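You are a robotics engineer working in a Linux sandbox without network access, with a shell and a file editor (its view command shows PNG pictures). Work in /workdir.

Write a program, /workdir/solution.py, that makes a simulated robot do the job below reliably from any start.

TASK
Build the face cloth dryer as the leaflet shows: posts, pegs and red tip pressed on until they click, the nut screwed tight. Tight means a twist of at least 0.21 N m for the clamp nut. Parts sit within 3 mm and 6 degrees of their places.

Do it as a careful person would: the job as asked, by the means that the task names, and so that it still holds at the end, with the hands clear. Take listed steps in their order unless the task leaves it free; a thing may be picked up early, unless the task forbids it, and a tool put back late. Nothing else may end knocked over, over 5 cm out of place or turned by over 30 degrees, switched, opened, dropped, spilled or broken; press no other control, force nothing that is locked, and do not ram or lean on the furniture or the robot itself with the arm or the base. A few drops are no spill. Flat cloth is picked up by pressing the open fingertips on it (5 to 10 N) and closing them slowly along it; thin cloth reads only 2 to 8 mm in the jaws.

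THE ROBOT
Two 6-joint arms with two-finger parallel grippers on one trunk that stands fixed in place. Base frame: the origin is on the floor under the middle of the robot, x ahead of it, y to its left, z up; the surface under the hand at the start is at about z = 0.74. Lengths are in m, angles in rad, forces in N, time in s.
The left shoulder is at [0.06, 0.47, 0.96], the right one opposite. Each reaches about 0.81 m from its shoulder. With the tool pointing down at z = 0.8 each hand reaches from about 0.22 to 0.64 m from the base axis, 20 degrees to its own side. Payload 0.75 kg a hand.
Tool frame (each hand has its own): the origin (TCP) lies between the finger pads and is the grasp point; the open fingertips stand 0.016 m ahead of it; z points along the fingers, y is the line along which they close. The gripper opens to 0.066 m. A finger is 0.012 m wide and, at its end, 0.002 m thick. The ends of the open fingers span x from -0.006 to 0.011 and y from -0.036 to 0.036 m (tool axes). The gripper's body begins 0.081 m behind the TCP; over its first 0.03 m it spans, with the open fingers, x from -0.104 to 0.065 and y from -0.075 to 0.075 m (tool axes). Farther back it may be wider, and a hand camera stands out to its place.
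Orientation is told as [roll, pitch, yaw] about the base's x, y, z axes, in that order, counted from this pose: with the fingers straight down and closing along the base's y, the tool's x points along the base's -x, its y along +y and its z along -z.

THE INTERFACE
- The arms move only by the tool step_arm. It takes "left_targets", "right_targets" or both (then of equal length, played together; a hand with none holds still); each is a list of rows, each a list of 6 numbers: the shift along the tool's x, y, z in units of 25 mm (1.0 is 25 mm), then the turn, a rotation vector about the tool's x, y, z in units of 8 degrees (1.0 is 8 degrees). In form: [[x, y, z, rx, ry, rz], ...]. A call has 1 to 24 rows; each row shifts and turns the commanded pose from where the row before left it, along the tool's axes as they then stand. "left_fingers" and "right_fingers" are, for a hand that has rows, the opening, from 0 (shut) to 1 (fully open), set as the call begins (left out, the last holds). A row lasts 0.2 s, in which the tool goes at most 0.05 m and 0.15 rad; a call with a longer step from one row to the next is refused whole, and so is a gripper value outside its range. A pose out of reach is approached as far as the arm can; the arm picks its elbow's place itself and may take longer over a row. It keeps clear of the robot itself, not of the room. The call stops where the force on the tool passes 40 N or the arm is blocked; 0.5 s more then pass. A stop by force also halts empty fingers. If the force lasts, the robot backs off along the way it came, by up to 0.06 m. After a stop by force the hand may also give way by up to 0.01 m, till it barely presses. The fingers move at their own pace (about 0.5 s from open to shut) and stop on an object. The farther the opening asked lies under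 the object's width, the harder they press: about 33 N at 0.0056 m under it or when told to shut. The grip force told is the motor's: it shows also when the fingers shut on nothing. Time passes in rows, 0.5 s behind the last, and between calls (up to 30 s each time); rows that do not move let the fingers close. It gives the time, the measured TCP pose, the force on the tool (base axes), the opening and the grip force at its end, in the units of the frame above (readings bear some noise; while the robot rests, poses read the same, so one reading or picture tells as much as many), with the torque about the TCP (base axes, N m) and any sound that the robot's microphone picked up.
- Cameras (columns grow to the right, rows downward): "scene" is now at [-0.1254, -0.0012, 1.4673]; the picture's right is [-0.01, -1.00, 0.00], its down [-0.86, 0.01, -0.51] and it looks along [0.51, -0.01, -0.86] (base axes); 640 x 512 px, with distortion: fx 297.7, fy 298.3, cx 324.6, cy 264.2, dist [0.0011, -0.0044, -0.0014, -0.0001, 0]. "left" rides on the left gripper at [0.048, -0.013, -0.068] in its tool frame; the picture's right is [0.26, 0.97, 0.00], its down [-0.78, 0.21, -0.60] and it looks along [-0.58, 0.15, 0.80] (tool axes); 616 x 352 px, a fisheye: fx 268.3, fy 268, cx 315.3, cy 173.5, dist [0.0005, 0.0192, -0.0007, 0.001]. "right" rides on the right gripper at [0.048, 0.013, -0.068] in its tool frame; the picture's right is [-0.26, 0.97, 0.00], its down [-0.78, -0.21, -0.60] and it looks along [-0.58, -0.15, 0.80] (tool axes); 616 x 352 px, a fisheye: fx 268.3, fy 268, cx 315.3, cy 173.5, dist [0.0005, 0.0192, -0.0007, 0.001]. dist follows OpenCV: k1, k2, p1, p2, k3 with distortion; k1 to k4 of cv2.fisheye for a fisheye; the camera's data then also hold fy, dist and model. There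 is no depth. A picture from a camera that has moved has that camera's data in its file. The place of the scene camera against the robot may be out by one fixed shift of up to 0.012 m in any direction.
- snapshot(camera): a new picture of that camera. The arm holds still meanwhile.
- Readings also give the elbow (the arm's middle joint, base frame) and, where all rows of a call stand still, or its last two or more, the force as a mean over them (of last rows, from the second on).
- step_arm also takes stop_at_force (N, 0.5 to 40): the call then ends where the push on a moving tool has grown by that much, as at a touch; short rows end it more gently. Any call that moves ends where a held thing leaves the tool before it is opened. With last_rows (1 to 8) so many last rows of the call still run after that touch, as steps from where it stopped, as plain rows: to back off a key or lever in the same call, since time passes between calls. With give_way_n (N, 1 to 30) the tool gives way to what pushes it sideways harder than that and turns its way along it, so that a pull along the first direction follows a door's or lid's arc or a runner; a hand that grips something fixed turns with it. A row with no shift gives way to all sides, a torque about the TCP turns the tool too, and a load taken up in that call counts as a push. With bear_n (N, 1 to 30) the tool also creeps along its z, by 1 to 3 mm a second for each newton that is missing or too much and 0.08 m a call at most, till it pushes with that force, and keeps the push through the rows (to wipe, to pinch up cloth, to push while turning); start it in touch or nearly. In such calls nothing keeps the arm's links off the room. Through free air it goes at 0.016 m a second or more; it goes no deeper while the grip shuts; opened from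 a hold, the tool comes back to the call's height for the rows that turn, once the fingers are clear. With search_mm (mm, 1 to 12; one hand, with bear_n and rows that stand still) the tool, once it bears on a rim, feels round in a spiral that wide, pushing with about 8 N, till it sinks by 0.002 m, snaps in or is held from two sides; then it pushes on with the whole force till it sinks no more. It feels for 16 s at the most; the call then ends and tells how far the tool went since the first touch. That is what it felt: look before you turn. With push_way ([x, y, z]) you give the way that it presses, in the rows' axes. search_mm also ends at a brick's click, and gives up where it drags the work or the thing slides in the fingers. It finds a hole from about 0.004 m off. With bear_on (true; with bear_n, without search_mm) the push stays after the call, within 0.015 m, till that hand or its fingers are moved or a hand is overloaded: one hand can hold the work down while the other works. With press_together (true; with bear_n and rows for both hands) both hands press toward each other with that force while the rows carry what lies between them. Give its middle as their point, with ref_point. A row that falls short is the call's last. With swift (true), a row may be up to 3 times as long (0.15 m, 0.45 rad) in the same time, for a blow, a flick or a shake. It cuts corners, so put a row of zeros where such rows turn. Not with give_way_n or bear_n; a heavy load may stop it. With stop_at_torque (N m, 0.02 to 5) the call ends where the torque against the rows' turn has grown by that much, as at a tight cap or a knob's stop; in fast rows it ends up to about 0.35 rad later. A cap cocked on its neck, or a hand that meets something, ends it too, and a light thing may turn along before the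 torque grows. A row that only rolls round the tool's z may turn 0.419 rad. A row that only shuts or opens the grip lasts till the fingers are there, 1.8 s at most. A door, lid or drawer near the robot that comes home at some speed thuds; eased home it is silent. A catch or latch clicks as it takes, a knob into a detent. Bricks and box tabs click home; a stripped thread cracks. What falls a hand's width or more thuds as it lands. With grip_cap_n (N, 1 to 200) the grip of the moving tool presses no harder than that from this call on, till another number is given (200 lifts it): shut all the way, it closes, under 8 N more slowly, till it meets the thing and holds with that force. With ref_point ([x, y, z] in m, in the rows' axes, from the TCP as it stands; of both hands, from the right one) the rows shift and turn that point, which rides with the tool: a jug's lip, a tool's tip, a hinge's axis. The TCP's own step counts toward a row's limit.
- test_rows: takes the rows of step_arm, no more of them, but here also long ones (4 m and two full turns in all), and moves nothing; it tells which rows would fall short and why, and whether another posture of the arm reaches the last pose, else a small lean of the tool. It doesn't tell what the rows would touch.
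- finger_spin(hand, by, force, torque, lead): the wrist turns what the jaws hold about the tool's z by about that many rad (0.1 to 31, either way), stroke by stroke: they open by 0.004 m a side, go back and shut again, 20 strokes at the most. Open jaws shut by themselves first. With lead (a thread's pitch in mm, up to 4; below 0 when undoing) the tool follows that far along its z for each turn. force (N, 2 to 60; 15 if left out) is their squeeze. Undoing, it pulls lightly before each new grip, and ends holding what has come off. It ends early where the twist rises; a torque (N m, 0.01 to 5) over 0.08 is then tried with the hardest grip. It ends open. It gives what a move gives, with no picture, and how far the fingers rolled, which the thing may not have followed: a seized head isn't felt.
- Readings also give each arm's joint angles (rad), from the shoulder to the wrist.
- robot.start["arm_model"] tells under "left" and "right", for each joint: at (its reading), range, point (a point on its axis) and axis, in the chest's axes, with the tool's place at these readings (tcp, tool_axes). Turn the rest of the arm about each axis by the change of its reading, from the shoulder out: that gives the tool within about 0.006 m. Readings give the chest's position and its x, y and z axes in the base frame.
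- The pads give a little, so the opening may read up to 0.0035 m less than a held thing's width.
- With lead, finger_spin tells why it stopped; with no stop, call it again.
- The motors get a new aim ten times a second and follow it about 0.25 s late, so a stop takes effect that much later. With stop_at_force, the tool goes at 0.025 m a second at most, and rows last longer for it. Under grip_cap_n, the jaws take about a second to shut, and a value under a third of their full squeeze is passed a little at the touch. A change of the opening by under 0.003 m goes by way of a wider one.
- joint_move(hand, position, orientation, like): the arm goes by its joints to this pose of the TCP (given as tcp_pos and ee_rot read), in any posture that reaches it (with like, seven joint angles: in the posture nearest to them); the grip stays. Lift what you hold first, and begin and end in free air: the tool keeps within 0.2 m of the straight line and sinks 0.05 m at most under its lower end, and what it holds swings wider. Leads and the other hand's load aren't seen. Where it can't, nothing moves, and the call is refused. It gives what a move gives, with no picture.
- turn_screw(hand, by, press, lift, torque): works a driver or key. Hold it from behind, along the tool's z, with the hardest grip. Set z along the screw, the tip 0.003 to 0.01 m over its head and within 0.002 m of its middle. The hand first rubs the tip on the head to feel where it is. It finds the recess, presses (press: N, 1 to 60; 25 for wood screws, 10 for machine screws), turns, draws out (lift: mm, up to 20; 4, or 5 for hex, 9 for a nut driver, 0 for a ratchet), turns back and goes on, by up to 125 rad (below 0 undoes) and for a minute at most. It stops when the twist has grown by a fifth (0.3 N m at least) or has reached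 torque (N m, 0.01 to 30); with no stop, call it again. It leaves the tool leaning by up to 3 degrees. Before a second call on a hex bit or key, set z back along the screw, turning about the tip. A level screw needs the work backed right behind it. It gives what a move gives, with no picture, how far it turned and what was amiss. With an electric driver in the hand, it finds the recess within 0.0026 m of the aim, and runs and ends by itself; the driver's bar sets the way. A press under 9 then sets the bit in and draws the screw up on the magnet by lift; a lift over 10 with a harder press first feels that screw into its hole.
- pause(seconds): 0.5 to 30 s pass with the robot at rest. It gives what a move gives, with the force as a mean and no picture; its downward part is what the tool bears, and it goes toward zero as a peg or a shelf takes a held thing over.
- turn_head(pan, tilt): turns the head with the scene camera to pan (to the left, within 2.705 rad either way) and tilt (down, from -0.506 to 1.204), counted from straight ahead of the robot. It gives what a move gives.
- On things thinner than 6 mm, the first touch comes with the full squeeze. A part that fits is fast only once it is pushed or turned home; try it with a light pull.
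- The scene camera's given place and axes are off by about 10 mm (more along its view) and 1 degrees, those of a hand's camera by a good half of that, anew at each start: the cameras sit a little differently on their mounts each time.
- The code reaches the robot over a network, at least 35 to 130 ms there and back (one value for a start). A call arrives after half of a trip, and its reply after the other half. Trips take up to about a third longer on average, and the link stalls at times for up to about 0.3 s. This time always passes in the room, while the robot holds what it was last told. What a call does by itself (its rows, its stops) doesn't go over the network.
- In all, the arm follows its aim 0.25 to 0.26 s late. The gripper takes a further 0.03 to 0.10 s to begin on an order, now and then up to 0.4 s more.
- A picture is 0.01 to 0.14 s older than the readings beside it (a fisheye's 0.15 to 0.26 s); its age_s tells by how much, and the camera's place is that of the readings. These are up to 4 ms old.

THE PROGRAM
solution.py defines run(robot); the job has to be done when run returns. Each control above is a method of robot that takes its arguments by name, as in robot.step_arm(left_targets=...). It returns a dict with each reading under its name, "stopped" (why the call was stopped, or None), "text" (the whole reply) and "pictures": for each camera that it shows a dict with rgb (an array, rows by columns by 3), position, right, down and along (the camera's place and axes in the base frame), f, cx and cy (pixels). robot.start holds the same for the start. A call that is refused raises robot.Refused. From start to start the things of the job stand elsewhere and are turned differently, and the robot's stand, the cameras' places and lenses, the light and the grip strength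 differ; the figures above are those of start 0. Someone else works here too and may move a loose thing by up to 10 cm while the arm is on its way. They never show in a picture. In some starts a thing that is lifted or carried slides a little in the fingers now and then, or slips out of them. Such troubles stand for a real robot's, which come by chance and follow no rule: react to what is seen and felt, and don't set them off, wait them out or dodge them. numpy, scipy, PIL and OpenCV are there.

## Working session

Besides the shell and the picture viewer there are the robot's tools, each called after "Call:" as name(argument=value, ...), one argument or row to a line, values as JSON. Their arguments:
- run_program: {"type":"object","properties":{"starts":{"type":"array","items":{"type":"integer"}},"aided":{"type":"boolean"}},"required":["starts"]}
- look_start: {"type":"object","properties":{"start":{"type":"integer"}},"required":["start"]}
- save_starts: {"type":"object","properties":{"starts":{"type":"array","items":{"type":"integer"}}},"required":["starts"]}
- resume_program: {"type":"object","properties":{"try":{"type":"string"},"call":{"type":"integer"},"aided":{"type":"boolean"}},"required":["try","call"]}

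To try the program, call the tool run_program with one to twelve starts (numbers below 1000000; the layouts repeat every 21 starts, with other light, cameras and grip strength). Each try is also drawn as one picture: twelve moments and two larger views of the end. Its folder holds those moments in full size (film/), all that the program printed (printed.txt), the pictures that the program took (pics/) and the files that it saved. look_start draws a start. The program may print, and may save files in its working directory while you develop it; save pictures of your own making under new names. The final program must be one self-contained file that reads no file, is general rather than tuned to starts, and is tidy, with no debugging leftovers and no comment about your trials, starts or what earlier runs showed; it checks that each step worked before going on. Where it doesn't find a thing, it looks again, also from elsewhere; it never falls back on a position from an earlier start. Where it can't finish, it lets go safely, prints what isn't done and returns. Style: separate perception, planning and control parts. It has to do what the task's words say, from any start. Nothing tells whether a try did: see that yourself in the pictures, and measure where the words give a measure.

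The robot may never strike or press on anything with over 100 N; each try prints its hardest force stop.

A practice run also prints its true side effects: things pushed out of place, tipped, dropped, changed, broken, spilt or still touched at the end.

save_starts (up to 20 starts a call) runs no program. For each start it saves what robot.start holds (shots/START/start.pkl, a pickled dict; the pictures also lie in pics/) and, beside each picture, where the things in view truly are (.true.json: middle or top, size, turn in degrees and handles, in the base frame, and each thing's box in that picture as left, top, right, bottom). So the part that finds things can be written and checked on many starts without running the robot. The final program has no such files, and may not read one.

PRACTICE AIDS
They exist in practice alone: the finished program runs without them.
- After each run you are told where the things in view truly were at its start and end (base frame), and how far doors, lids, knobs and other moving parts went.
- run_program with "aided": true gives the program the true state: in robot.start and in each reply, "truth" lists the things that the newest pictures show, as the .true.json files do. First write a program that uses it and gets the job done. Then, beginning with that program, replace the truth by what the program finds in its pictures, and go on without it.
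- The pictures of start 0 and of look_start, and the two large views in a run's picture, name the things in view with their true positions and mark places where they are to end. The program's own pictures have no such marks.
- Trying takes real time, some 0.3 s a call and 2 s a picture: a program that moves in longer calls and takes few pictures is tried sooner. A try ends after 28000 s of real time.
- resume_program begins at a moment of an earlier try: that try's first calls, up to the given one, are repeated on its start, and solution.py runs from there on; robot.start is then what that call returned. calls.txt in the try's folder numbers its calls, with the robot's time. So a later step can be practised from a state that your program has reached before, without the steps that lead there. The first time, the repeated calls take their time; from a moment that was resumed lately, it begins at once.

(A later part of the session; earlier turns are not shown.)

```bash
cd /workdir; ls; wc -l src/*.py; cat src/k_task.py
```

```text
dev
pics
runs
shots
solution.py
src
src_029
src_030
src_031
src_032
start0
v
   342 src/a_geometry.py
    72 src/b_kinematics.py
   181 src/c_shapes.py
   489 src/d_vision.py
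   309 src/e_search.py
   198 src/f_clearance.py
   173 src/g_parts.py
   473 src/h_planner.py
   329 src/i_control.py
   266 src/j_scout.py
   719 src/k_task.py
  3551 total


# ======================================================================
# The job
# ======================================================================

def note(*words):
    print(*words)


def in_lane(part, lane):
    return part.kind.cloud.room(part.pose[None], lane, 9 * MM)[0] < 8 * MM


class Builder:
    PATIENCE = 12

    def __init__(self, robot):
        self.rng = np.random.default_rng(0)
        self.world = World(make_hands(robot.start))
        self.link = Link(robot, self.world.hands)
        self.planner = Planner(self.world, self.rng)
        self.mover = Mover(self.link, self.world, self.rng)
        self.scout = Scout(self.link, self.world, self.planner, self.mover, self.rng)
        self.servos, self.glances = self.mover.servos, []

    # ---- taking, handing over and putting down

    def close_on(self, hand, part, grip, width, gap, approach=None, span=None):
        """Bring the open fingers from where they hover to a grip, or askew of it to straddle a wider span, and shut them."""
        approach, span = (grip, width) if approach is None else (approach, span)
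        servo, goal, self.glances = self.servos[hand], part.pose @ approach, []
        try:
            for back, step, tolerance in ((12, 12, [1.2, 1.2, 3]), (0, 5, [1.8, 1.8, 1.3])):
                if servo.line(goal @ shift(z=-back * MM), step * MM, span + 2 * gap if back else None):
                    raise Trouble(f"the fingers are blocked on their way to the {part.name}")
                servo.settle(goal @ shift(z=-back * MM), np.array(tolerance) * MM, 2)
            miss = (inv(goal) @ hand.tool)[:3, 3]
            servo.fingers(0)
            note("  grip", part.name, hand.name, "miss", np.round(miss / MM, 1), "width %.1f/%.1f" % (hand.opening / MM, width / MM))
            if not width - 5 * MM < hand.opening < span + 3.5 * MM:
                raise Trouble(f"the fingers missed the {part.name}")
        except Trouble:
            part.failures += 1
            servo.fingers(max(span, hand.opening) + 2 * gap)
            servo.line(hand.tool @ shift(z=-self.planner.HOVER))
            raise
        hand.load, hand.grip, hand.width = part, grip @ shift(*miss * [1, 0, 1]), width

    def let_go(self, hand, gap=Kind.GAP):
        servo, hand.load = self.servos[hand], None
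        servo.fingers(hand.width + 2 * gap)
        servo.line(hand.tool @ shift(z=-self.planner.BACK - 5 * MM))

    def as_expected(self, hand, part):
        """Measure a part that lies on the table from where a hand hovers; False if it lies otherwise than was thought."""
        expected, picture = part.pose, self.link.picture(hand)
        earlier = [glance for seen, glance in self.glances if seen is part][-2:]
        self.scout.measure([picture] + earlier, {part: spread([3, 3, 1], [3, 3, 4])}, reconsider=True)
        share = support([picture], part, self.world.things(part))[0]
        self.glances.append((part, picture))
        note("  look", part.name, "%.2f" % share, fmt(offset(part.pose, expected)))
        if share < self.scout.PLAIN - 0.08 * part.doubts:
            part.pose, part.doubts, self.glances = expected, part.doubts + 1, []
            if part.colour:
                part.lose()
            raise Trouble(f"the {part.name} is not where it was seen")
        return not part.shape.differs(part.pose, expected)

    def take(self, part, choices, i):
        """Close on a part that lies on the table; False if that has to be planned anew."""
        hand = choices.hand
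        approach, span, _, index = (column[i] for column in part.kind.approaches)
        part.pose = choices.poses[i]
        hover = part.pose @ approach @ shift(z=-self.planner.HOVER)
        q, narrow = hand.nearest(hover, choices.postures[i]), span + 2 * choices.gaps[i]
        roomy = gripper_room(hover[None], WIDE_OPEN, self.world.obstacles())[0] > 7 * MM
        self.mover.make_room(hand, [q, choices.postures[i]])
        self.mover.travel(hand, q, WIDE_OPEN if roomy else narrow)
        if not self.as_expected(hand, part):
            return False
        self.close_on(hand, part, part.kind.grips[index], part.kind.widths[index], choices.gaps[i], approach, span)
        part.setbacks = 0
        return True

    def pick(self, part, choices, i):
        if not self.take(part, choices, i):
            return None
        hand = choices.hand
        self.servos[hand].line(raised(hand.tool, self.planner.LIFT + 3 * MM))
        return hand

    def put_down(self, hand, poses):
        """Put the held part down in one of these poses or, failing that, on a free place."""
        part, servo = hand.load, self.servos[hand]
        near = (spot for lying in self.planner.ways_to_lie(hand)
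                for spot in islice(self.planner.handy_spots(part, hand, self.world.foot.middle, lying=lying), 12))
        while True:
            choice = self.planner.placings(hand, part, poses, joining=False, held=True) if len(poses) else None
            if choice and np.isfinite(choice.costs[0]):
                break
            poses = next(near, None)
            if poses is None:
                raise Trouble(f"there is no place for the {part.name}")
        q = hand.nearest(raised(choice.poses[0], self.planner.LIFT) @ hand.grip, choice.postures[0])
        self.mover.make_room(hand, [q, choice.postures[0]])
        self.mover.travel(hand, q)
        servo.line(raised(choice.poses[0], 7 * MM) @ hand.grip)
        servo.line(raised(choice.poses[0], -2 * MM) @ hand.grip, step=3 * MM)
        rested = shift(*(part.middle - apply(choice.poses[0], part.shape.middle)) * [1, 1, 0]) @ choice.poses[0]
        self.let_go(hand, choice.gaps[0])
        part.pose = rested
        if max(R[2] @ rested[2, :3] for R in part.shape.rests) < 0.999:
            part.lose()
        elif self.scout.measure([self.link.picture(hand)], {part: spread([4, 4, 1], [3, 3, 6])})[0] < self.scout.SURE:
            part.pose = rested

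    def hand_over(self, giver, costs, copies):
        """Pass the held part to the other hand, in the cheapest of its grips that both arms can meet for."""
        part, taker = giver.load, giver.other
        kind = part.kind
        for i in varied(kind.grips, costs + 0.3 * part.failures * self.rng.random(len(costs)), 8):
            grip = kind.shape.copies[copies[i]] @ kind.grips[i]
            meeting = self.planner.meeting(giver, grip)
            if meeting:
                break
        else:
            raise Trouble(f"the hands cannot meet to pass the {part.name}")
        self.mover.make_room(giver, [meeting[0]])
        self.mover.travel(giver, meeting[0])
        hover = taker.nearest(part.pose @ grip @ shift(z=-self.planner.HOVER), meeting[1])
        self.mover.travel(taker, hover, 50 * MM, may_send_away=False)
        pictures = [self.link.picture(giver), self.link.picture(taker)]
        before = part.pose
        share, = self.scout.measure(pictures, {part: held_doubt(giver) + spread(2.5, 0.5)}, anchor=1, reconsider=True)
        note("  meet", part.name, "%.2f" % share, np.round(offset(part.pose, before) / ([MM] * 3 + [DEG] * 3), 1))
        if share < self.scout.FAINT:
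            part.pose, part.failures = before, part.failures + 1
            raise Trouble(f"the {part.name} is not seen in the {giver.name} hand")
        giver.grip = inv(part.pose) @ giver.tool
        if part.shape.differs(part.pose, before) and np.linalg.norm(offset(part.pose, before)[3:]) > 0.4:
            return giver
        part.pose = part.pose @ kind.shape.copies[copies[i]]
        giver.grip = inv(part.pose) @ giver.tool
        self.close_on(taker, part, kind.grips[i], kind.widths[i], kind.GAP)
        self.let_go(giver)
        return taker

    def fetch(self, parts, places):
        """Get one of these like parts into a hand, in a grip that is fit for joining it at one of the places."""
        planner, kind = self.planner, parts[0].kind
        goals = [parent.pose @ seat for parent, seat in places]
        levels = planner.prospects(parts[0], goals)
        hand, handovers = next((hand for hand in self.world.hands if hand.load), None), 0
        for _ in range(10):
            if not hand:
                known = [part for part in parts if part.pose is not None and not part.parent]
                if not known:
                    raise Trouble(f"no {parts[0].name} is to be found")
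                cost, part, choices, i = planner.best_pick(known, levels[-1])
                note(" pick", parts[0].name, "%.2f" % cost, choices and choices.hand.name,
                     [[round(float(level[h].min()), 2) for h in self.world.hands] for level in levels])
                if kind.stands and cost > planner.REGRASP + 0.5:
                    if self.ferry(known[0], levels[0], cost):
                        continue
                if not np.isfinite(cost) or part.failures % 3 == 2:
                    if self.drag(part if np.isfinite(cost) else known[0]):
                        continue
                if not np.isfinite(cost):
                    raise Trouble(f"there is no way to take the {parts[0].name}")
                hand, handovers = self.pick(part, choices, i), 0
                continue
            direct = planner.placings(hand, hand.load, goals, joining=True, held=True).costs[0]
            if kind.stands:
                if np.isfinite(direct):
                    return hand
                self.put_down(hand, [])
                hand = None
                continue
            costs, copies = planner.partners(kind, hand.grip, hand.width)
            costs = costs + planner.HANDOVER + kind.weakness + levels[max(2 - handovers % 4, 0)][hand.other]
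            note("  direct %.2f handover %.2f" % (direct, costs.min()))
            if np.isfinite(direct) and direct <= costs.min() + 0.2:
                return hand
            hand, handovers = self.hand_over(hand, costs, copies), handovers + 1
        raise Trouble(f"the {parts[0].name} could not be brought into a good grip")

    def move(self, part, poses, choices, i):
        hand = self.pick(part, choices, i)
        if hand:
            self.put_down(hand, poses)

    def ferry(self, part, onward, direct_cost=np.inf):
        """Move a part to where it is easier to take, if that is worth it."""
        for cost, poses in self.planner.ferry_spots(part, onward):
            first, choices, i = self.planner.best_move(part, poses)
            note("  ferry %.2f + %.2f" % (first, cost))
            if 0.5 * first + self.planner.REGRASP + cost < direct_cost:
                self.move(part, poses, choices, i)
                return True
        return False

    def drag(self, part, limit=np.inf):
        """Draw a part that is hard to take to a better place, with the shut fingertips; False if there is no way."""
        plan = self.planner.dragging(part, limit)
        if not plan:
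            return False
        hand, q, tool, way = plan
        servo, expected, hover = self.servos[hand], part.middle, hand.nearest(raised(tool, self.planner.LIFT), q)
        self.mover.make_room(hand, [hover, q])
        self.mover.travel(hand, hover, 30 * MM)
        if not self.as_expected(hand, part):
            return True
        tool, self.glances = shift(*part.middle - expected) @ tool, []
        note("  drag", part.name, part.middle, way, q)
        servo.line(raised(tool, 8 * MM), opening=0.0)
        servo.settle(raised(tool, 8 * MM), np.array([1.5, 1.5, 3]) * MM, 2)
        servo.line(tool, 3 * MM)
        servo.press(tool[:3, 3], -np.outer([2, 4, 4], EZ), -np.outer([1, 1, 1], EZ))
        note("  pressed", fmt(offset(hand.tool, tool)))
        servo.line(shift(*way) @ hand.tool, 5 * MM, force=1.5 * unit(way) - 4 * EZ)
        note("  dragged", fmt(offset(hand.tool, tool)))
        servo.line(raised(hand.tool, self.planner.LIFT))
        part.pose, part.failures = shift(*way / 2) @ part.pose, 0
        part.lose()
        self.scout.search_missing(part.name)
        return True

    # ---- making room for the dryer

    def tidy(self, part, dryer, lane):
        """Move a part if it lies in the foot's lane, or if it would be hard to take once the dryer stands."""
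        world, planner, kind = self.world, self.planner, part.kind
        anyhow = onward = {hand: np.zeros(len(kind.grips)) for hand in world.hands}
        with world.imagining(dryer, part.name):
            if kind.stands:
                onward = planner.prospects(part, [dryer[part.name][0].pose])[0]

        def later(poses=None):
            with world.imagining(dryer, part.name):
                return planner.best_pick([part], onward, poses)[0] - min(*(costs.min() for costs in onward.values()), 9)

        for _ in range(5):
            if part.pose is None:
                return
            now, then, blocking = planner.best_pick([part], anyhow)[0], later(), in_lane(part, lane)
            if now > 2 and min(hand.reach(part.middle) for hand in world.hands) > 0.66 and self.drag(part, now - 0.5):
                continue
            if not blocking and (then < 1 or then < now + 0.7):
                return
            note(" tidy", part.name, part.middle, "lane" if blocking else "later %.1f" % then)
            receiver = min(world.hands, key=lambda hand: onward[hand].min() + 10 * hand.reach(part.middle))
            best = (np.inf,)
            for poses in islice(planner.handy_spots(part, receiver, dryer["foot"][0].middle, lane), 8):
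                if not kind.stands or later(poses) < (2 if blocking else min(2, then - 0.6)):
                    best = min(best, (*planner.best_move(part, poses), poses), key=lambda option: option[0])
                if best[0] < 1:
                    break
            if np.isfinite(best[0]):
                hand = self.pick(part, *best[1:3])
                if hand:
                    with world.imagining(dryer, part.name):
                        choice = planner.placings(hand, part, best[3], joining=False, held=True)
                    self.put_down(hand, choice.poses[:1] if np.isfinite(choice.costs[0]) else best[3])
                continue
            own = {receiver: anyhow[receiver], receiver.other: anyhow[receiver] + np.inf}
            if not ((blocking or then > 2.5) and self.ferry(part, own, planner.best_pick([part], own)[0] + planner.REGRASP)):
                return

    def place_foot(self):
        """Slide the foot to where both hands can work on it, once the way is clear."""
        world, foot = self.world, self.world.foot
        slides = 0
        for attempt in range(8):
            site = self.planner.foot_site(0.3 + 0.2 * slides) if attempt < 7 else foot.pose[:3, 3]
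< truncated lines 302-444 >
...at

    def tool_at(self, height):
        return self.home @ shift(*self.aside, height) @ self.hand.grip

    def astray(self):
        """The twist from the seat to the part, in the seat's axes."""
        return offset(inv(self.home) @ self.part.pose, np.eye(4))

    @property
    def fast(self):
        return self.link.clicks > self.clicks

    @property
    def inside(self):
        astray = self.astray()
        return np.linalg.norm(astray[:2]) < 5 * MM and astray[2] < self.kind.entry - 3 * MM and np.linalg.norm(astray[3:5]) < 10 * DEG

    @property
    def done(self):
        return self.fast if self.kind.clicks else self.astray()[2] < self.kind.slack

    # ---- looking

    def watch(self, eye):
        """Bring the other hand to where it sees the joint across the sight from this eye; tell whether it got there."""
        points = apply(self.home, grid([-0.006, -0.006, 0.004], [0.006, 0.006, self.kind.entry + 0.016], 0.012).reshape(-1, 3))
        there = self.builder.scout.watch(self.hand.other, points, eye, self.hand, self.postures)
        self.watched |= there
        return there

    def pictures(self, wider=False):
        """A picture from each hand and, if asked, one more from elsewhere."""
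        pictures = [self.link.picture(eye) for eye in (self.hand, self.hand.other)[:1 + self.watched]]
        if wider and self.watch(pictures[-1].pose[:3, 3]):
            pictures.append(self.link.picture(self.hand.other))
        if self.parent.name == "arm":
            self.builder.scout.measure_crown(pictures)
        return pictures

    def leeway(self, guide):
        """How far the counterpart may lie from where it is thought to; an arm can only swing about its tenon."""
        if guide.name != "arm":
            return spread([2.5, 2.5, 2], [0.8, 0.8, 3])
        to_middle = about_origin(guide.pose[:3, 3] - guide.middle)
        return to_middle @ spread(1.3, [0.7, 0.7, 2.5]) @ to_middle.T

    def look(self, pictures, doubts, guesses=None):
        """Measure the part and its counterpart against each other; tell whether both are confirmed.

        Of the fits with each of the doubts from each of the guesses, a later one has to be plainly better to be preferred.
        """
        hand, part, scout = self.hand, self.part, self.builder.scout
        post, hub = (self.world.parts[name][0] for name in ("threaded post", "hub"))
        guide = together([post, hub] if hub.parent and self.parent in (post, hub) else [self.parent])
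        before, was, fits = part.pose, guide.pose, []
        if self.inside and not guesses:
            part.pose = shift(*self.home[:3, :2] @ -self.astray()[:2]) @ before
            fits.append((scout.measure_joined(pictures, part, guide), part.pose, guide.pose))
        for doubt, guess in product(doubts, guesses or [before]):
            part.pose, guide.pose = guess, was
            both = {part: doubt, guide: self.leeway(guide)}
            shares = scout.measure(pictures[::-1], both, anchor=-1) if guesses else scout.measure(pictures, both)
            fits.append((shares, part.pose, guide.pose))
        note("  fits", *[np.round(fit[0], 2) for fit in fits]) if len(fits) > 1 else None
        shares, part.pose, guide.pose = fits[np.argmax([sum(fit[0]) - 0.04 * i for i, fit in enumerate(fits)])]
        seen = min(shares[:1 + self.watched]) > Scout.SURE
        note("  moved", fmt(offset(part.pose, before)))
        if seen:
            self.world.correct(guide.members[0], guide.pose)
        else:
            part.pose = before
        if hand.load:
            hand.grip = inv(part.pose) @ hand.tool
        note("  joint", np.round(shares, 2), fmt(offset(guide.pose, was)), "astray", fmt(self.astray()))
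        return seen

    def find(self, pictures):
        """Look for the held part, with ever wider doubts."""
        hand, doubt = self.hand, square_up(self.hand)
        pads = hand.tool @ shift(*FINGERTIP - EZ * 4 * MM)
        turned = [pads @ frame(ry(angle * DEG)) @ inv(pads) @ self.part.pose for angle in (20, -20, 40, -40)]
        return (self.look(pictures, [doubt / 16, doubt]) or self.look(pictures, [4 * doubt, 9 * held_doubt(hand)])
                or self.look(pictures, [2 * doubt], turned))

    def confirm(self, pictures=None):
        """Measure the held part against its counterpart, and make sure that it can still be joined."""
        hand, part = self.hand, self.part
        if not (self.find(pictures or self.pictures()) or self.find(self.pictures(wider=True))):
            self.world.foot.doubts += 1
            raise Trouble(f"the {part.name} and the {self.parent.name} are not seen as expected")
        if np.linalg.norm(self.astray()[3:]) > 25 * DEG:
            raise Trouble(f"the {part.name} has turned in the fingers")
        tool = self.tool_at(0)
        roomy = gripper_room(tool[None], hand.width, self.world.obstacles(part))[0] > -0.7 * MM
        if not (self.inside or roomy and np.isfinite(hand.strain(hand.nearest(tool, hand.joints)))):
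            raise Trouble(f"the {part.name} cannot be joined as it lies in the fingers")

    def check(self):
        """Look for the part in its joint, once the fingers are off it."""
        part, pictures = self.part, self.pictures()
        guesses = [part.pose] * (part.pose is not None) + [self.home @ shift(z=self.kind.entry * share) for share in (0.1, 0.6, 1)]
        for guess in guesses:
            part.pose = guess
            if self.look(pictures, [spread([2, 2, 4], [2, 2, 4])]) and np.linalg.norm(self.astray()[:2]) < 4 * MM:
                break
        else:
            part.pose = self.home
            if not self.fast:
                part.lose()
                raise Trouble(f"the {part.name} is not on its seat")
        note("  RESULT", part.name, "clicks", self.link.clicks - self.clicks, fmt(self.astray()))

    # ---- moving

    def sweep(self):
        """The postures that the arm takes at work, with the first at the joint's mouth and the last well over it."""
        return [self.hand.nearest(T, self.choice.postures[0]) for T in
                (self.tool_at(self.kind.entry), self.tool_at(0), self.tool_at(0) @ shift(z=-Planner.BACK),
                 self.tool_at(self.kind.lift))]

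    def approach(self):
        hand, mover = self.hand, self.builder.mover
        mover.make_room(hand, self.postures)
        mover.travel(hand, self.postures[-1])
        self.watch((hand.rig.tool(self.postures[0]) @ hand.rig.mount)[:3, 3])
        self.confirm()

    def hover(self, height, tolerance):
        """Come to a height over the seat, centred to within the tolerance."""
        self.servo.settle(self.tool_at(height), np.array([tolerance, tolerance, 2 * MM]), 4, inv(self.hand.grip)[:3, 3])

    def push(self, height, force):
        """Bear toward a height over the seat while the push leans round in a circle, so that the bevels guide the part."""
        around, axes = np.vstack([np.c_[regular(10, 1.0), np.zeros(10)], np.zeros((2, 3))]), self.home[:3, :3].T
        forces = min(0.3 * force, 2.5) * around - force * EZ
        self.servo.press(self.part.pose[:3, 3], forces @ axes, (around - EZ) @ axes, self.tool_at(height))
        note("  push %2d" % force, fmt(self.astray()))

    def enter(self):
        """Set the part on the mouth of the joint and push; tell whether it went in."""
        entry = self.kind.entry
        self.hover(entry + 3.5 * MM, 0.8 * MM)
        note("  hover  ", fmt(self.astray()), np.round(self.aside / MM, 1))
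        self.clicks = self.link.clicks
        self.servo.touch(self.tool_at(entry - 2 * MM), np.array([0.5, 0.5, 1.5]) * MM, inv(self.hand.grip)[:3, 3])
        note("  touch  ", fmt(self.astray()))
        for force in (4, 8):
            self.push(entry - 2 * MM, force)
            if self.fast or self.astray()[2] < entry - 4 * MM:
                return True
        return False

    def insert(self):
        """Try where the joint is seen, then where it is seen from more sides, then round about."""
        kind = self.kind
        if kind.clear > kind.entry:
            self.servo.line(self.tool_at(kind.clear + 8 * MM))
            self.confirm()
            self.hover(kind.clear + 4 * MM, 1.2 * MM)
        for i, self.aside in enumerate(self.PECKS):
            self.servo.line(self.tool_at(kind.entry + 7 * MM))
            self.confirm(self.pictures(wider=i or self.part.setbacks))
            if self.enter():
                return
        raise Trouble(f"the {self.part.name} does not go in")

    def drive(self, forces):
        """Push the part down to its seat, harder only where it sticks, and on till it clicks if it is one that does."""
        level = 0
        for _ in range(10):
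            height = self.astray()[2]
            self.push(max(height - 6 * MM, 0), forces[level])
            if self.fast if self.kind.clicks else level and self.astray()[2] < 2 * MM:
                break
            level += self.astray()[2] > height - 1.5 * MM or self.astray()[2] < 3 * MM
            if level == len(forces) or self.astray()[2] < -3 * MM:
                break
        self.servo.relax()

    def fasten(self):
        """Drive the part home; harder only once it is seen to be in its joint, for it may slide or turn in the fingers."""
        for forces in ((4,) if self.kind.clicks else (4, 8), (8, 13), (13, 19, 26)):
            if not self.fast:
                self.drive(forces)
            if self.fast:
                return
            self.confirm()
            if not self.inside:
                self.confirm(self.pictures(wider=True))
            if not self.inside:
                raise Trouble(f"the {self.part.name} has missed its joint")
            if self.done:
                return

    def retake(self):
        self.builder.close_on(self.hand, self.part, shift(z=MM) @ self.hand.grip, self.hand.width, self.choice.gaps[0])

    def run(self):
        builder, hand, part, gap = self.builder, self.hand, self.part, self.choice.gaps[0]
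        self.approach()
        for attempt in range(4):
            try:
                self.retake() if attempt else self.insert()
                self.fasten()
            except Trouble as trouble:
                if hand.load and not self.fast and (self.kind.clicks or not self.inside):
                    self.servo.line(raised(hand.tool, self.kind.lift - self.astray()[2]), 5 * MM)
                    raise
                print(trouble)
            builder.let_go(hand, gap)
            self.check()
            if self.done:
                break
        else:
            part.fault = f"the {part.name} is not surely home"
        part.parent, part.seat = self.parent, self.seat
        if part.name == "hub":
            self.parent.pose = part.pose @ inv(self.seat)


class Screwing(Joining):
    """Sets the nut on its thread, runs it down with a light grip and turns it tight with a firm one."""

    TIGHT = 0.31  # as read, which includes the wrist's own friction
    LIGHT_GRIP, FULL_GRIP = 16, 200
    fast = done = False

    def turning_posture(self, q, height, tip=EZ * FINGERTIP):
        """The posture near q with a point of the tool on the nut at a height: upright, or leaning as little as the reach demands."""
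        hand, point = self.hand, apply(self.home, EZ * (height + 4.5 * MM))
        turn, outward = hand.rig.tool(q)[:3, :3], unit((point - hand.shoulder) * [1, 1, 0])
        tools = [frame(turn_onto(turn[:, 2], unit(lean * outward - self.home[:3, 2])) @ turn, point) for lean in np.arange(0, 0.5, 0.012)]
        postures = hand.nearest(np.array(tools) @ shift(*-tip), q)
        return postures[np.argmax(postures[:, 2] > 0.44)]

    def sweep(self):
        postures = super().sweep()
        turning = [self.turning_posture(postures[0], height) for height in (0, 25 * MM)]
        return postures[:1] + [q + [0, 0, 0, 0, 0, roll] for q in turning for roll in np.arange(8) * np.pi / 4] + postures[1:]

    def roll_range(self):
        """How far the wrist can roll back and on from where it is."""
        rolls, q = np.arange(0, 3.0, 0.05), self.turning_posture(self.hand.joints, self.astray()[2] + 2 * MM)
        free = np.isfinite(self.hand.strain(np.c_[np.tile(q[:5] + [0, 0, 0, 0, 0.01], (len(rolls), 1)), rolls]))
        return np.array([-1, 1]) * rolls[free].max(initial=1.0) - q[5]

    def retake(self):
        """Each stroke begins with a grip of its own."""

    def regrip(self, firmly=False):
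        """Let go, roll back, look, and take the nut again: lightly on the wrist's axis, or firmly in the middle of the pads."""
        hand, part, servo = self.hand, self.part, self.servo
        servo.relax()
        hand.load = None
        servo.fingers(hand.width + 16 * MM)
        servo.roll(self.roll_range()[0])
        if not any(self.look(self.pictures(wider), [spread([1, 1, 3], [1.5, 1.5, 1])]) for wider in (False, True)):
            raise Trouble("the nut is not seen on its thread")
        tip = FINGERTIP * [0.8 if firmly else 0.1, 0, 1]
        goal = hand.rig.tool(self.turning_posture(hand.joints, self.astray()[2], tip))
        if (np.abs(offset(goal, hand.tool)) > np.repeat([12 * MM, 6 * DEG], 3)).any():
            servo.line(goal)
        servo.settle(goal, np.array([0.8, 0.8, 1.3]) * MM, 4, tip)
        servo.fingers(0, grip_cap_n=self.FULL_GRIP if firmly else self.LIGHT_GRIP)
        note("  regrip", fmt(offset(goal, hand.tool)), "%.1f lean %.1f" % (hand.opening / MM, np.arccos(-goal[2, 2]) / DEG))
        hand.load, hand.grip = part, inv(part.pose) @ hand.tool

    def stroke(self):
        """Turn the nut as far as the wrist can, in slow stages lest the fingers slide off it; tell whether it stalled."""
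        servo, down = self.servo, -self.home[None, :3, 2].repeat(2, 0)
        servo.press(self.part.pose[:3, 3], 3 * down, down)
        self.fast = True
        for angle in [self.roll_range()[1] / 3] * 3:
            stopped = servo.roll(angle, 0.13, stop_at_torque=0.13)
            note("  STROKE", bool(stopped), "%.2f %.3f %.1f" % (self.hand.joints[5], servo.torque, self.hand.opening / MM), fmt(self.astray()))
            if stopped or servo.torque > 0.18:
                return True
        return False

    def fasten(self):
        hand, servo = self.hand, self.servo
        if hand.load:
            self.drive((4, 8))
        try:
            for _ in range(18):
                self.regrip()
                if self.stroke() and self.astray()[2] < 5.5 * MM:
                    self.regrip(firmly=True)
                    self.done = servo.twist(self.TIGHT)
                if self.done:
                    break
            servo.relax()
        finally:
            hand.load = None
            servo.fingers(hand.width + 2 * Kind.GAP, grip_cap_n=self.FULL_GRIP)
        for arm in self.world.parts["arm"]:
            arm.pose = arm.parent.pose @ arm.seat if arm.parent else arm.pose


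def run(robot):
    Builder(robot).build()
```

```bash
cd /workdir; cat src/e_search.py
```

```text
# ======================================================================
# Perception: finding things in pictures
# ======================================================================

def grid(low, high, spacing):
    axes = [np.arange(a, b + spacing / 2, spacing) for a, b in zip(low, high)]
    return np.stack(np.meshgrid(*axes, indexing="ij"), -1)


def rotations(vectors):
    return Rotation.from_rotvec(vectors).as_matrix()


def ground_at(places, bodies, table):
    """The height of the table, or of a board among these bodies, at these places."""
    ground = np.full(places.shape[:-1], table)
    for board in (body for body in bodies if body.colour == "wood"):
        local = apply(inv(board.pose), places)[..., :2]
        ground[((local > board.shape.low[:2] + 2 * MM) & (local < board.shape.high[:2] - 2 * MM)).all(-1)] = board.pose[2, 3]
    return ground


def balance_white(rig, pictures, table):
    """Set the rig's white to the shade of the bare table."""
    points = grid([0.3, -0.55, table], [0.8, 0.55, table], 8 * MM).reshape(-1, 3)
    shades = []
    for picture in pictures:
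        pixels = picture.project(points)
        shades.append(picture.lookup(cv2.blur(picture.rgb, (5, 5)), pixels[picture.lookup(picture.clear, pixels)]) + 4.0)
    shades = np.vstack(shades)
    tint = np.log(shades[:, [0, 2]] / shades[:, 1:2])
    plain = (np.abs(tint - [-0.05, -0.1]) < [0.35, 0.25]).all(1)
    plain &= shades[:, 1] > 0.6 * np.percentile(shades[plain, 1], 80)
    plain &= np.abs(tint[:, 0] - np.percentile(tint[plain, 0], 30)) < 0.03
    rig.white = np.median(shades[plain], 0)
    for picture in pictures:
        picture.refresh()


def covered(picture, bodies, grow=2):
    """The mask of all that these bodies take up in the picture; of a board, only its sockets count."""
    mask = np.zeros(picture.clear.shape, np.uint8)
    to_camera = inv(picture.pose)
    for body in bodies:
        for skin in body.shape.coarse_skins[:-1 if body.colour == "wood" else None]:
            seen = apply(to_camera @ body.pose, skin)
            seen = seen[seen[:, 2] > 0.1 * np.linalg.norm(seen, axis=1)]
            if len(seen) > 2:
                cv2.fillConvexPoly(mask, cv2.convexHull(picture.pixels(seen).round().astype(np.int32)), 1)
    return cv2.dilate(mask, np.ones((2 * grow + 1,) * 2, np.uint8)) > 0


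class Judge:
    """Rates rival poses of a body by how much of its colour they cover and how many edges they match."""

    def __init__(self, pictures, body, others):
        self.pictures, self.others, self.gains = pictures, [other for other in others if other is not body], []
        near = [other for other in self.others if np.linalg.norm(other.middle - body.middle) < 0.25]
        for picture in pictures if body.colour else ():
            shows = picture.colour(body.colour)
            alike = covered(picture, [other for other in near if other.colour == body.colour], 0)
            before = covered(picture, [other for other in in_the_way(picture, body, near) if not behind(picture, other, body)])
            self.gains.append((picture, (shows * ~alike - (1 - shows) * ~before) * picture.clear))

    def coverage(self, trials):
        totals = np.array([sum(gain[covered(picture, [trial], 0)].sum() for picture, gain in self.gains) for trial in trials])
        return totals / max(totals.max(), 1)

    def merits(self, trials):
        return self.coverage(trials) + [support(self.pictures, trial, self.others)[0] for trial in trials]

    def reconsider(self, body):
        """Give the body that one of its lookalike poses which explains the pictures best."""
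        trials = [body.moved(body.pose @ change) for change in body.shape.lookalikes]
        best = trials[:1] + [trials[1 + i] for i in np.argsort(-self.coverage(trials)[1:])[:3]]
        for trial in best[1:]:
            Fit(self.pictures, {trial: spread(3, 8)}, self.others, steady=True).run((), (3, 2, 1.5, 1.2))
        body.pose = best[np.argmax(self.merits(best) + 0.03 * np.eye(len(best))[0])].pose


def behind(picture, body, other):
    eye = picture.pose[:3, 3]
    return np.linalg.norm(body.middle - eye) > np.linalg.norm(other.middle - eye) + body.shape.radius


def find_boards(picture, table, size=(317 * MM, 266 * MM), cell=4 * MM):
    """Frames at the middles of the two wooden boards, the left one first; None if not both show."""
    peaks = []
    plane = grid([-0.45, -0.9, 0], [0.45, 0.9, 0], cell)[:, :, 0]
    inner, outer = (tuple(int((side + grown) / cell) | 1 for side in size[::-1]) for grown in (0, 0.04))
    for yaw in np.arange(-30, 31, 1.5) * DEG:
        points = apply(frame(rz(yaw), (0.55, 0, table + 8 * MM)), plane)
        pixels = picture.project(points.reshape(-1, 3)).reshape(*plane.shape[:2], 2)
        gain = (picture.lookup(picture.colour("wood"), pixels) - picture.lookup(picture.colour("table"), pixels))
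        gain = gain * picture.lookup(picture.clear, pixels)
        within, around = (cv2.boxFilter(gain, -1, box, normalize=False) for box in (inner, outer))
        score = within / np.prod(inner) - (around - within) / (np.prod(outer) - np.prod(inner))
        for _ in range(2):
            best = np.unravel_index(score.argmax(), score.shape)
            peaks.append((score[best], frame(rz(yaw), points[best])))
            score[:, max(best[1] - inner[0], 0):best[1] + inner[0]] = -1
    peaks.sort(key=lambda peak: -peak[0])
    second = next(peak for peak in peaks if np.linalg.norm((peak[1] - peaks[0][1])[:3, 3]) > size[1])
    return sorted([peaks[0][1], second[1]], key=lambda T: -T[1, 3]) if second[0] > 0.6 else None


def find_leaflet(picture, shape, table, rack):
    """The pose behind the rack at which the card's face best covers white, with bare table round it."""
    _, y1, z1 = shape.high
    slope = shape.corners[0][shape.corners[0][:, 2].argmax(), 0] / z1
    face = np.array([[z * slope, y, z] for z in np.linspace(0.01, z1 / 2, 5) for y in np.linspace(0.01 - y1, y1 - 0.01, 15)])
    around = np.array([[-0.012, y, 0] for y in np.linspace(-y1, y1, 20)] +
                      [[x, side * (y1 + 0.03), 0] for x in np.linspace(0, 0.06, 5) for side in (1, -1)])
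    white, places = picture.colour("white"), grid([0.3, -0.2, 0], [0.5, 0.08, 0], 6 * MM).reshape(-1, 3)
    places = places + [*rack[:2, 3], table]
    best = (0, None)
    for yaw in np.arange(-14, 15, 2) * DEG:
        share = [picture.lookup(white, picture.project((places[:, None] + probes @ rz(yaw).T).reshape(-1, 3)))
                 .reshape(len(places), -1).mean(1) for probes in (face, around)]
        score = share[0] - 0.5 * share[1]
        if score.max() > best[0]:
            best = (score.max(), frame(rz(yaw), places[score.argmax()]))
    return best[1]


def find_table_edge(pictures, guess, span):
    """A frame on the table's edge, with its x pointing into the table, from one that is roughly so."""
    plane = grid([-0.1, span[0], 0], [0.1, span[1], 0], 2 * MM)[:, ::10, 0]
    shows, sees = np.zeros(plane.shape[:2]), np.full(plane.shape[:2], 1e-3)
    for picture in pictures:
        pixels = picture.project(apply(guess, plane.reshape(-1, 3))).reshape(*plane.shape[:2], 2)
        shade = picture.lookup(picture.luma_chroma[..., 0], pixels) / picture.rig.white.mean()
        sees += picture.lookup(picture.clear, pixels)
        shows += picture.lookup(picture.clear, pixels) * ramp(shade, 0.4, 0.7)
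    total = np.cumsum(shows / sees, 0)
    step = (total[16:] - 2 * total[8:-8] + total[:-16]) / 8 * (sees[:-16] > 0.5)
    x, y, _ = plane[step.argmax(0) + 8, np.arange(plane.shape[1])][step.max(0) > 0.4].T
    if len(x) < 6:
        return None
    slope = theilslopes(x, y)[0]
    return guess @ frame(rz(-slope), (np.median(x - slope * y), 0, 0))


class Finder:
    """Finds loose things of one shape and colour in a few pictures.

    The pictures vote on which cells of space hold the colour, poses are tried against these cells,
    and the best ones are fitted to the edges in the pictures, which confirm them or not.
    """

    CELL = 1.5 * MM
    LIKELY, CERTAIN = 0.5, 0.65

    def __init__(self, pictures, known, table, rng):
        self.pictures, self.known, self.table, self.rng = pictures, list(known), table, rng
        self.hints = []

    def _weights(self, picture, points, pixels):
        return picture.lookup(self._free[picture], pixels) * ramp(np.linalg.norm(points - picture.pose[:3, 3], axis=1), 0.75, 0.25)

    def _votes(self, colour, points, pictures):
        shows, sees = np.zeros(len(points)), np.zeros(len(points))
        for picture in pictures:
            pixels = picture.project(points)
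            weight = self._weights(picture, points, pixels)
            sees += weight
            shows += weight * picture.lookup(picture.colour(colour), pixels)
        return (shows / (sees + 0.15)) ** 2

    def _patches(self, colour, low, high):
        """Boxes on the table over which the colour shows, the largest first."""
        plane = grid([*low, 0], [*high, 0], 4 * MM)[:, :, 0]
        layers = [self._votes(colour, plane.reshape(-1, 3) + EZ * (self.table + height * MM), self.pictures)
                  for height in (6, 16, 28)]
        marked = (np.max(layers, 0).reshape(plane.shape[:2]) > 0.4).astype(np.uint8)
        count, labels = cv2.connectedComponents(cv2.dilate(marked, np.ones((5, 5), np.uint8)))
        patches = [plane[(labels == i) & (marked > 0)] for i in range(1, count)]
        return sorted((patch for patch in patches if len(patch) > 4), key=len, reverse=True)

    def _guesses(self, body, patch, upright):
        """The few distinct poses that best fill the patch's cells."""
        shape, rng = body.shape, self.rng
        cell = max(self.CELL, shape.radius / 25)
        low = np.r_[patch.min(0)[:2] - 0.02, self.table - 0.015]
        cells = grid(low, np.r_[patch.max(0)[:2] + 0.02, self.table + 0.07], cell)
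        patch = patch + EZ * self.table
        pictures = sorted(self.pictures, key=lambda p: -self._weights(p, patch, p.project(patch)).sum())[:6]
        coarse = self._votes(body.colour, cells[::2, ::2, ::2].reshape(-1, 3), pictures) > 0.1
        near = binary_dilation(coarse.reshape(cells[::2, ::2, ::2].shape[:3]))
        near = near[np.ix_(*(np.arange(n) // 2 for n in cells.shape[:3]))]
        filled = np.zeros(near.shape)
        filled[near] = self._votes(body.colour, cells[near], pictures)
        filled[[0, -1]] = filled[:, [0, -1]] = filled[:, :, [0, -1]] = 0
        seeds = cells[(filled > 0.4) & (cells[..., 2] > self.table) & (cells[..., 2] < self.table + 0.05)]
        if len(seeds) < 5:
            return []
        inner, shell = shape.probes
        probes, ground = np.vstack([inner, shell]), ground_at(cells[:, :, 0], self.known, self.table)
        worth = np.r_[np.full(len(inner), 1 / len(inner)), np.full(len(shell), -0.5 / len(shell))]

        def score(R, p):
            if len(p) > 2000:
                return np.concatenate([score(R[i:i + 2000], p[i:i + 2000]) for i in range(0, len(p), 2000)])
            at = probes @ R.transpose(0, 2, 1) + p[:, None]
            i, j, k = np.clip(((at - low) / cell + 0.5).astype(int), 0, np.array(filled.shape) - 1).transpose(2, 0, 1)
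            lowest = (at[..., 2] - ground[i, j])[:, :len(inner)].min(1)
            astray = 0.3 * ramp(lowest, 0, -6 * MM) + 0.2 * ramp(lowest, 5 * MM, 20 * MM) + 3 * (p[:, 2] - self.table - 0.015)
            astray = astray + upright * (ramp(R[:, 2, 2], 0.95, 0.8) + 0.1 * ramp(R[:, 2, 2], 1, 0.95) ** 0.5)
            return filled[i, j, k] @ worth - astray

        count = 4000 if upright else 30000
        rests = shape.rests[:1] if upright else shape.rests
        R = rotations(rng.uniform(-np.pi, np.pi, (count, 1)) * EZ) @ rests[rng.integers(len(rests), size=count)]
        R = rotations(rng.normal(size=(count, 3)) * rng.choice([0, 0.1, 0.3], (count, 1))) @ R
        p = seeds[rng.integers(len(seeds), size=count)] - (R @ inner[rng.integers(len(inner), size=count), :, None])[..., 0]
        scores = score(R, p)
        for keep, size in ((500, 5), (350, 4), (250, 3), (180, 2), (120, 1.5), (90, 1), (70, 0.7)):
            keep //= 4 if upright else 1
            best = np.argsort(-scores)[:keep]
            steps = rng.normal(size=(keep, 24, 6)) * size * MM * (rng.random((keep, 24, 6)) < 0.5)
            steps[:, 0] = 0
            turns = (steps[..., 3:] * shape.turn_scale).reshape(-1, 3)
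            R, p = R[best].repeat(24, 0) @ rotations(turns), p[best].repeat(24, 0) + steps[..., :3].reshape(-1, 3)
            scores = score(R, p)
            winners = scores.reshape(keep, 24).argmax(1) + 24 * np.arange(keep)
            R, p, scores = R[winners], p[winners], scores[winners]
        guesses = []
        for i in np.argsort(-scores):
            pose = frame(R[i], p[i]) @ shift(*-shape.middle)
            if scores[i] > max(0.3, scores.max() - 0.15) and all(shape.differs(pose, other) for other in guesses):
                guesses.append(pose)
        return guesses[:3]

    def _rested(self, body, pose):
        """The pose tipped into the nearest of the body's rests."""
        down = min((pose[:3, :3] @ -R[2] for R in body.shape.rests), key=lambda way: way[2])
        middle = apply(pose, body.shape.middle)
        return frame(turn_onto(down, -EZ), middle) @ shift(*-middle) @ pose

    def _confirmed(self, body, guesses):
        """The best of the guesses once fitted to the edges, and the share of these that the pictures confirm."""
        trials = [body.moved(pose) for pose in guesses]
        pictures = best_pictures(self.pictures, trials[0], 4)
        judge, jitters = Judge(pictures, trials[0], self.known), [picture.jitter for picture in pictures]
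        for trial in trials:
            Fit(pictures, {trial: spread(4, 5 if body.kind.stands else 8)}, self.known, steady=True).run((5, 3), (2.5, 2, 1.5, 1.2))
            judge.reconsider(trial)
        trials.append(body.moved(guesses[0]))
        Fit(pictures, {trials[-1]: spread(3, 5)}, self.known, steady=True).lock_on(self.rng).run((), (1.2,))
        best = trials[judge.merits(trials).argmax()]
        rested, results = self._rested(body, best.pose), []
        rivals = [self._rested(body, rested @ change) for change in body.shape.lookalikes[::2]] if body.shape.spine is not None else []
        for pose in [best.pose] + rivals:
            best.pose = pose
            Fit(pictures, {best: spread(2, 3)}, self.known, jitter=4).run((4, 3) if results else (), (2.5, 2, 1.5, 1.2))
            share, count = support(pictures, best, self.known)
            results.append((share * min(1, count / 40), best.pose))
            for picture, jitter in zip(pictures, jitters):
                picture.jitter = jitter
            if results[0][0] > self.CERTAIN:
                break
        return max(results, key=lambda result: result[0])

    def find(self, bodies, low, high, upright=False):
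        """Give poses to as many of these like bodies as show between two corners, and note where else their colour shows."""
        waiting, weak, colour = list(bodies), [], bodies[0].colour
        self._free = {picture: picture.clear & ~covered(picture, picture.other_hands) for picture in self.pictures}
        self._mask(self.known, colour)
        patches = self._patches(colour, low, high)
        while waiting and (patches or weak):
            body = waiting[0]
            if patches:
                patch = patches.pop(0)
                guesses = self._guesses(body, patch, upright) if len(patch) * (4 * MM) ** 2 > 0.25 * body.shape.least_shadow else []
                share, pose = self._confirmed(body, guesses) if guesses else (0, None)
                if share < self.CERTAIN:
                    weak = sorted(weak + [(share, pose, patch)] * bool(guesses), key=lambda trial: trial[0])
                    continue
            else:
                share, pose, patch = weak.pop()
                if share < self.LIKELY:
                    self.hints.append((body.name, apply(pose, body.shape.middle)))
                    continue
            self._take(waiting, pose)
            rest = patch[body.shape.distance(apply(inv(pose), np.c_[patch[:, :2], np.full(len(patch), body.middle[2])])) > 6 * MM]
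            if len(rest) > 4:
                patches.insert(0, rest)

    def _mask(self, bodies, colour):
        """Leave out the pixels that known bodies explain, or in which they may hide the colour."""
        for picture, free in self._free.items():
            free &= ~covered(picture, [body for body in bodies if body.colour in (colour, "white", None) or colour not in TINTS])
            free &= ~covered(picture, bodies, 1) | (picture.colour(colour) > 0.5)

    def _take(self, waiting, pose):
        body = waiting.pop(0)
        body.pose = pose
        self.known.append(body)
        self._mask([body], body.colour)


def best_pictures(pictures, body, count):
    """The pictures that show most of the body, and largest."""
    points = apply(body.pose, body.shape.probes[0] + body.shape.middle)
    worth = [p.lookup(p.clear, p.project(points)).mean() ** 2 / np.linalg.norm(p.pose[:3, 3] - body.middle)
             for p in pictures]
    return [pictures[i] for i in np.argsort(worth)[::-1][:count] if worth[i] > 0]
```

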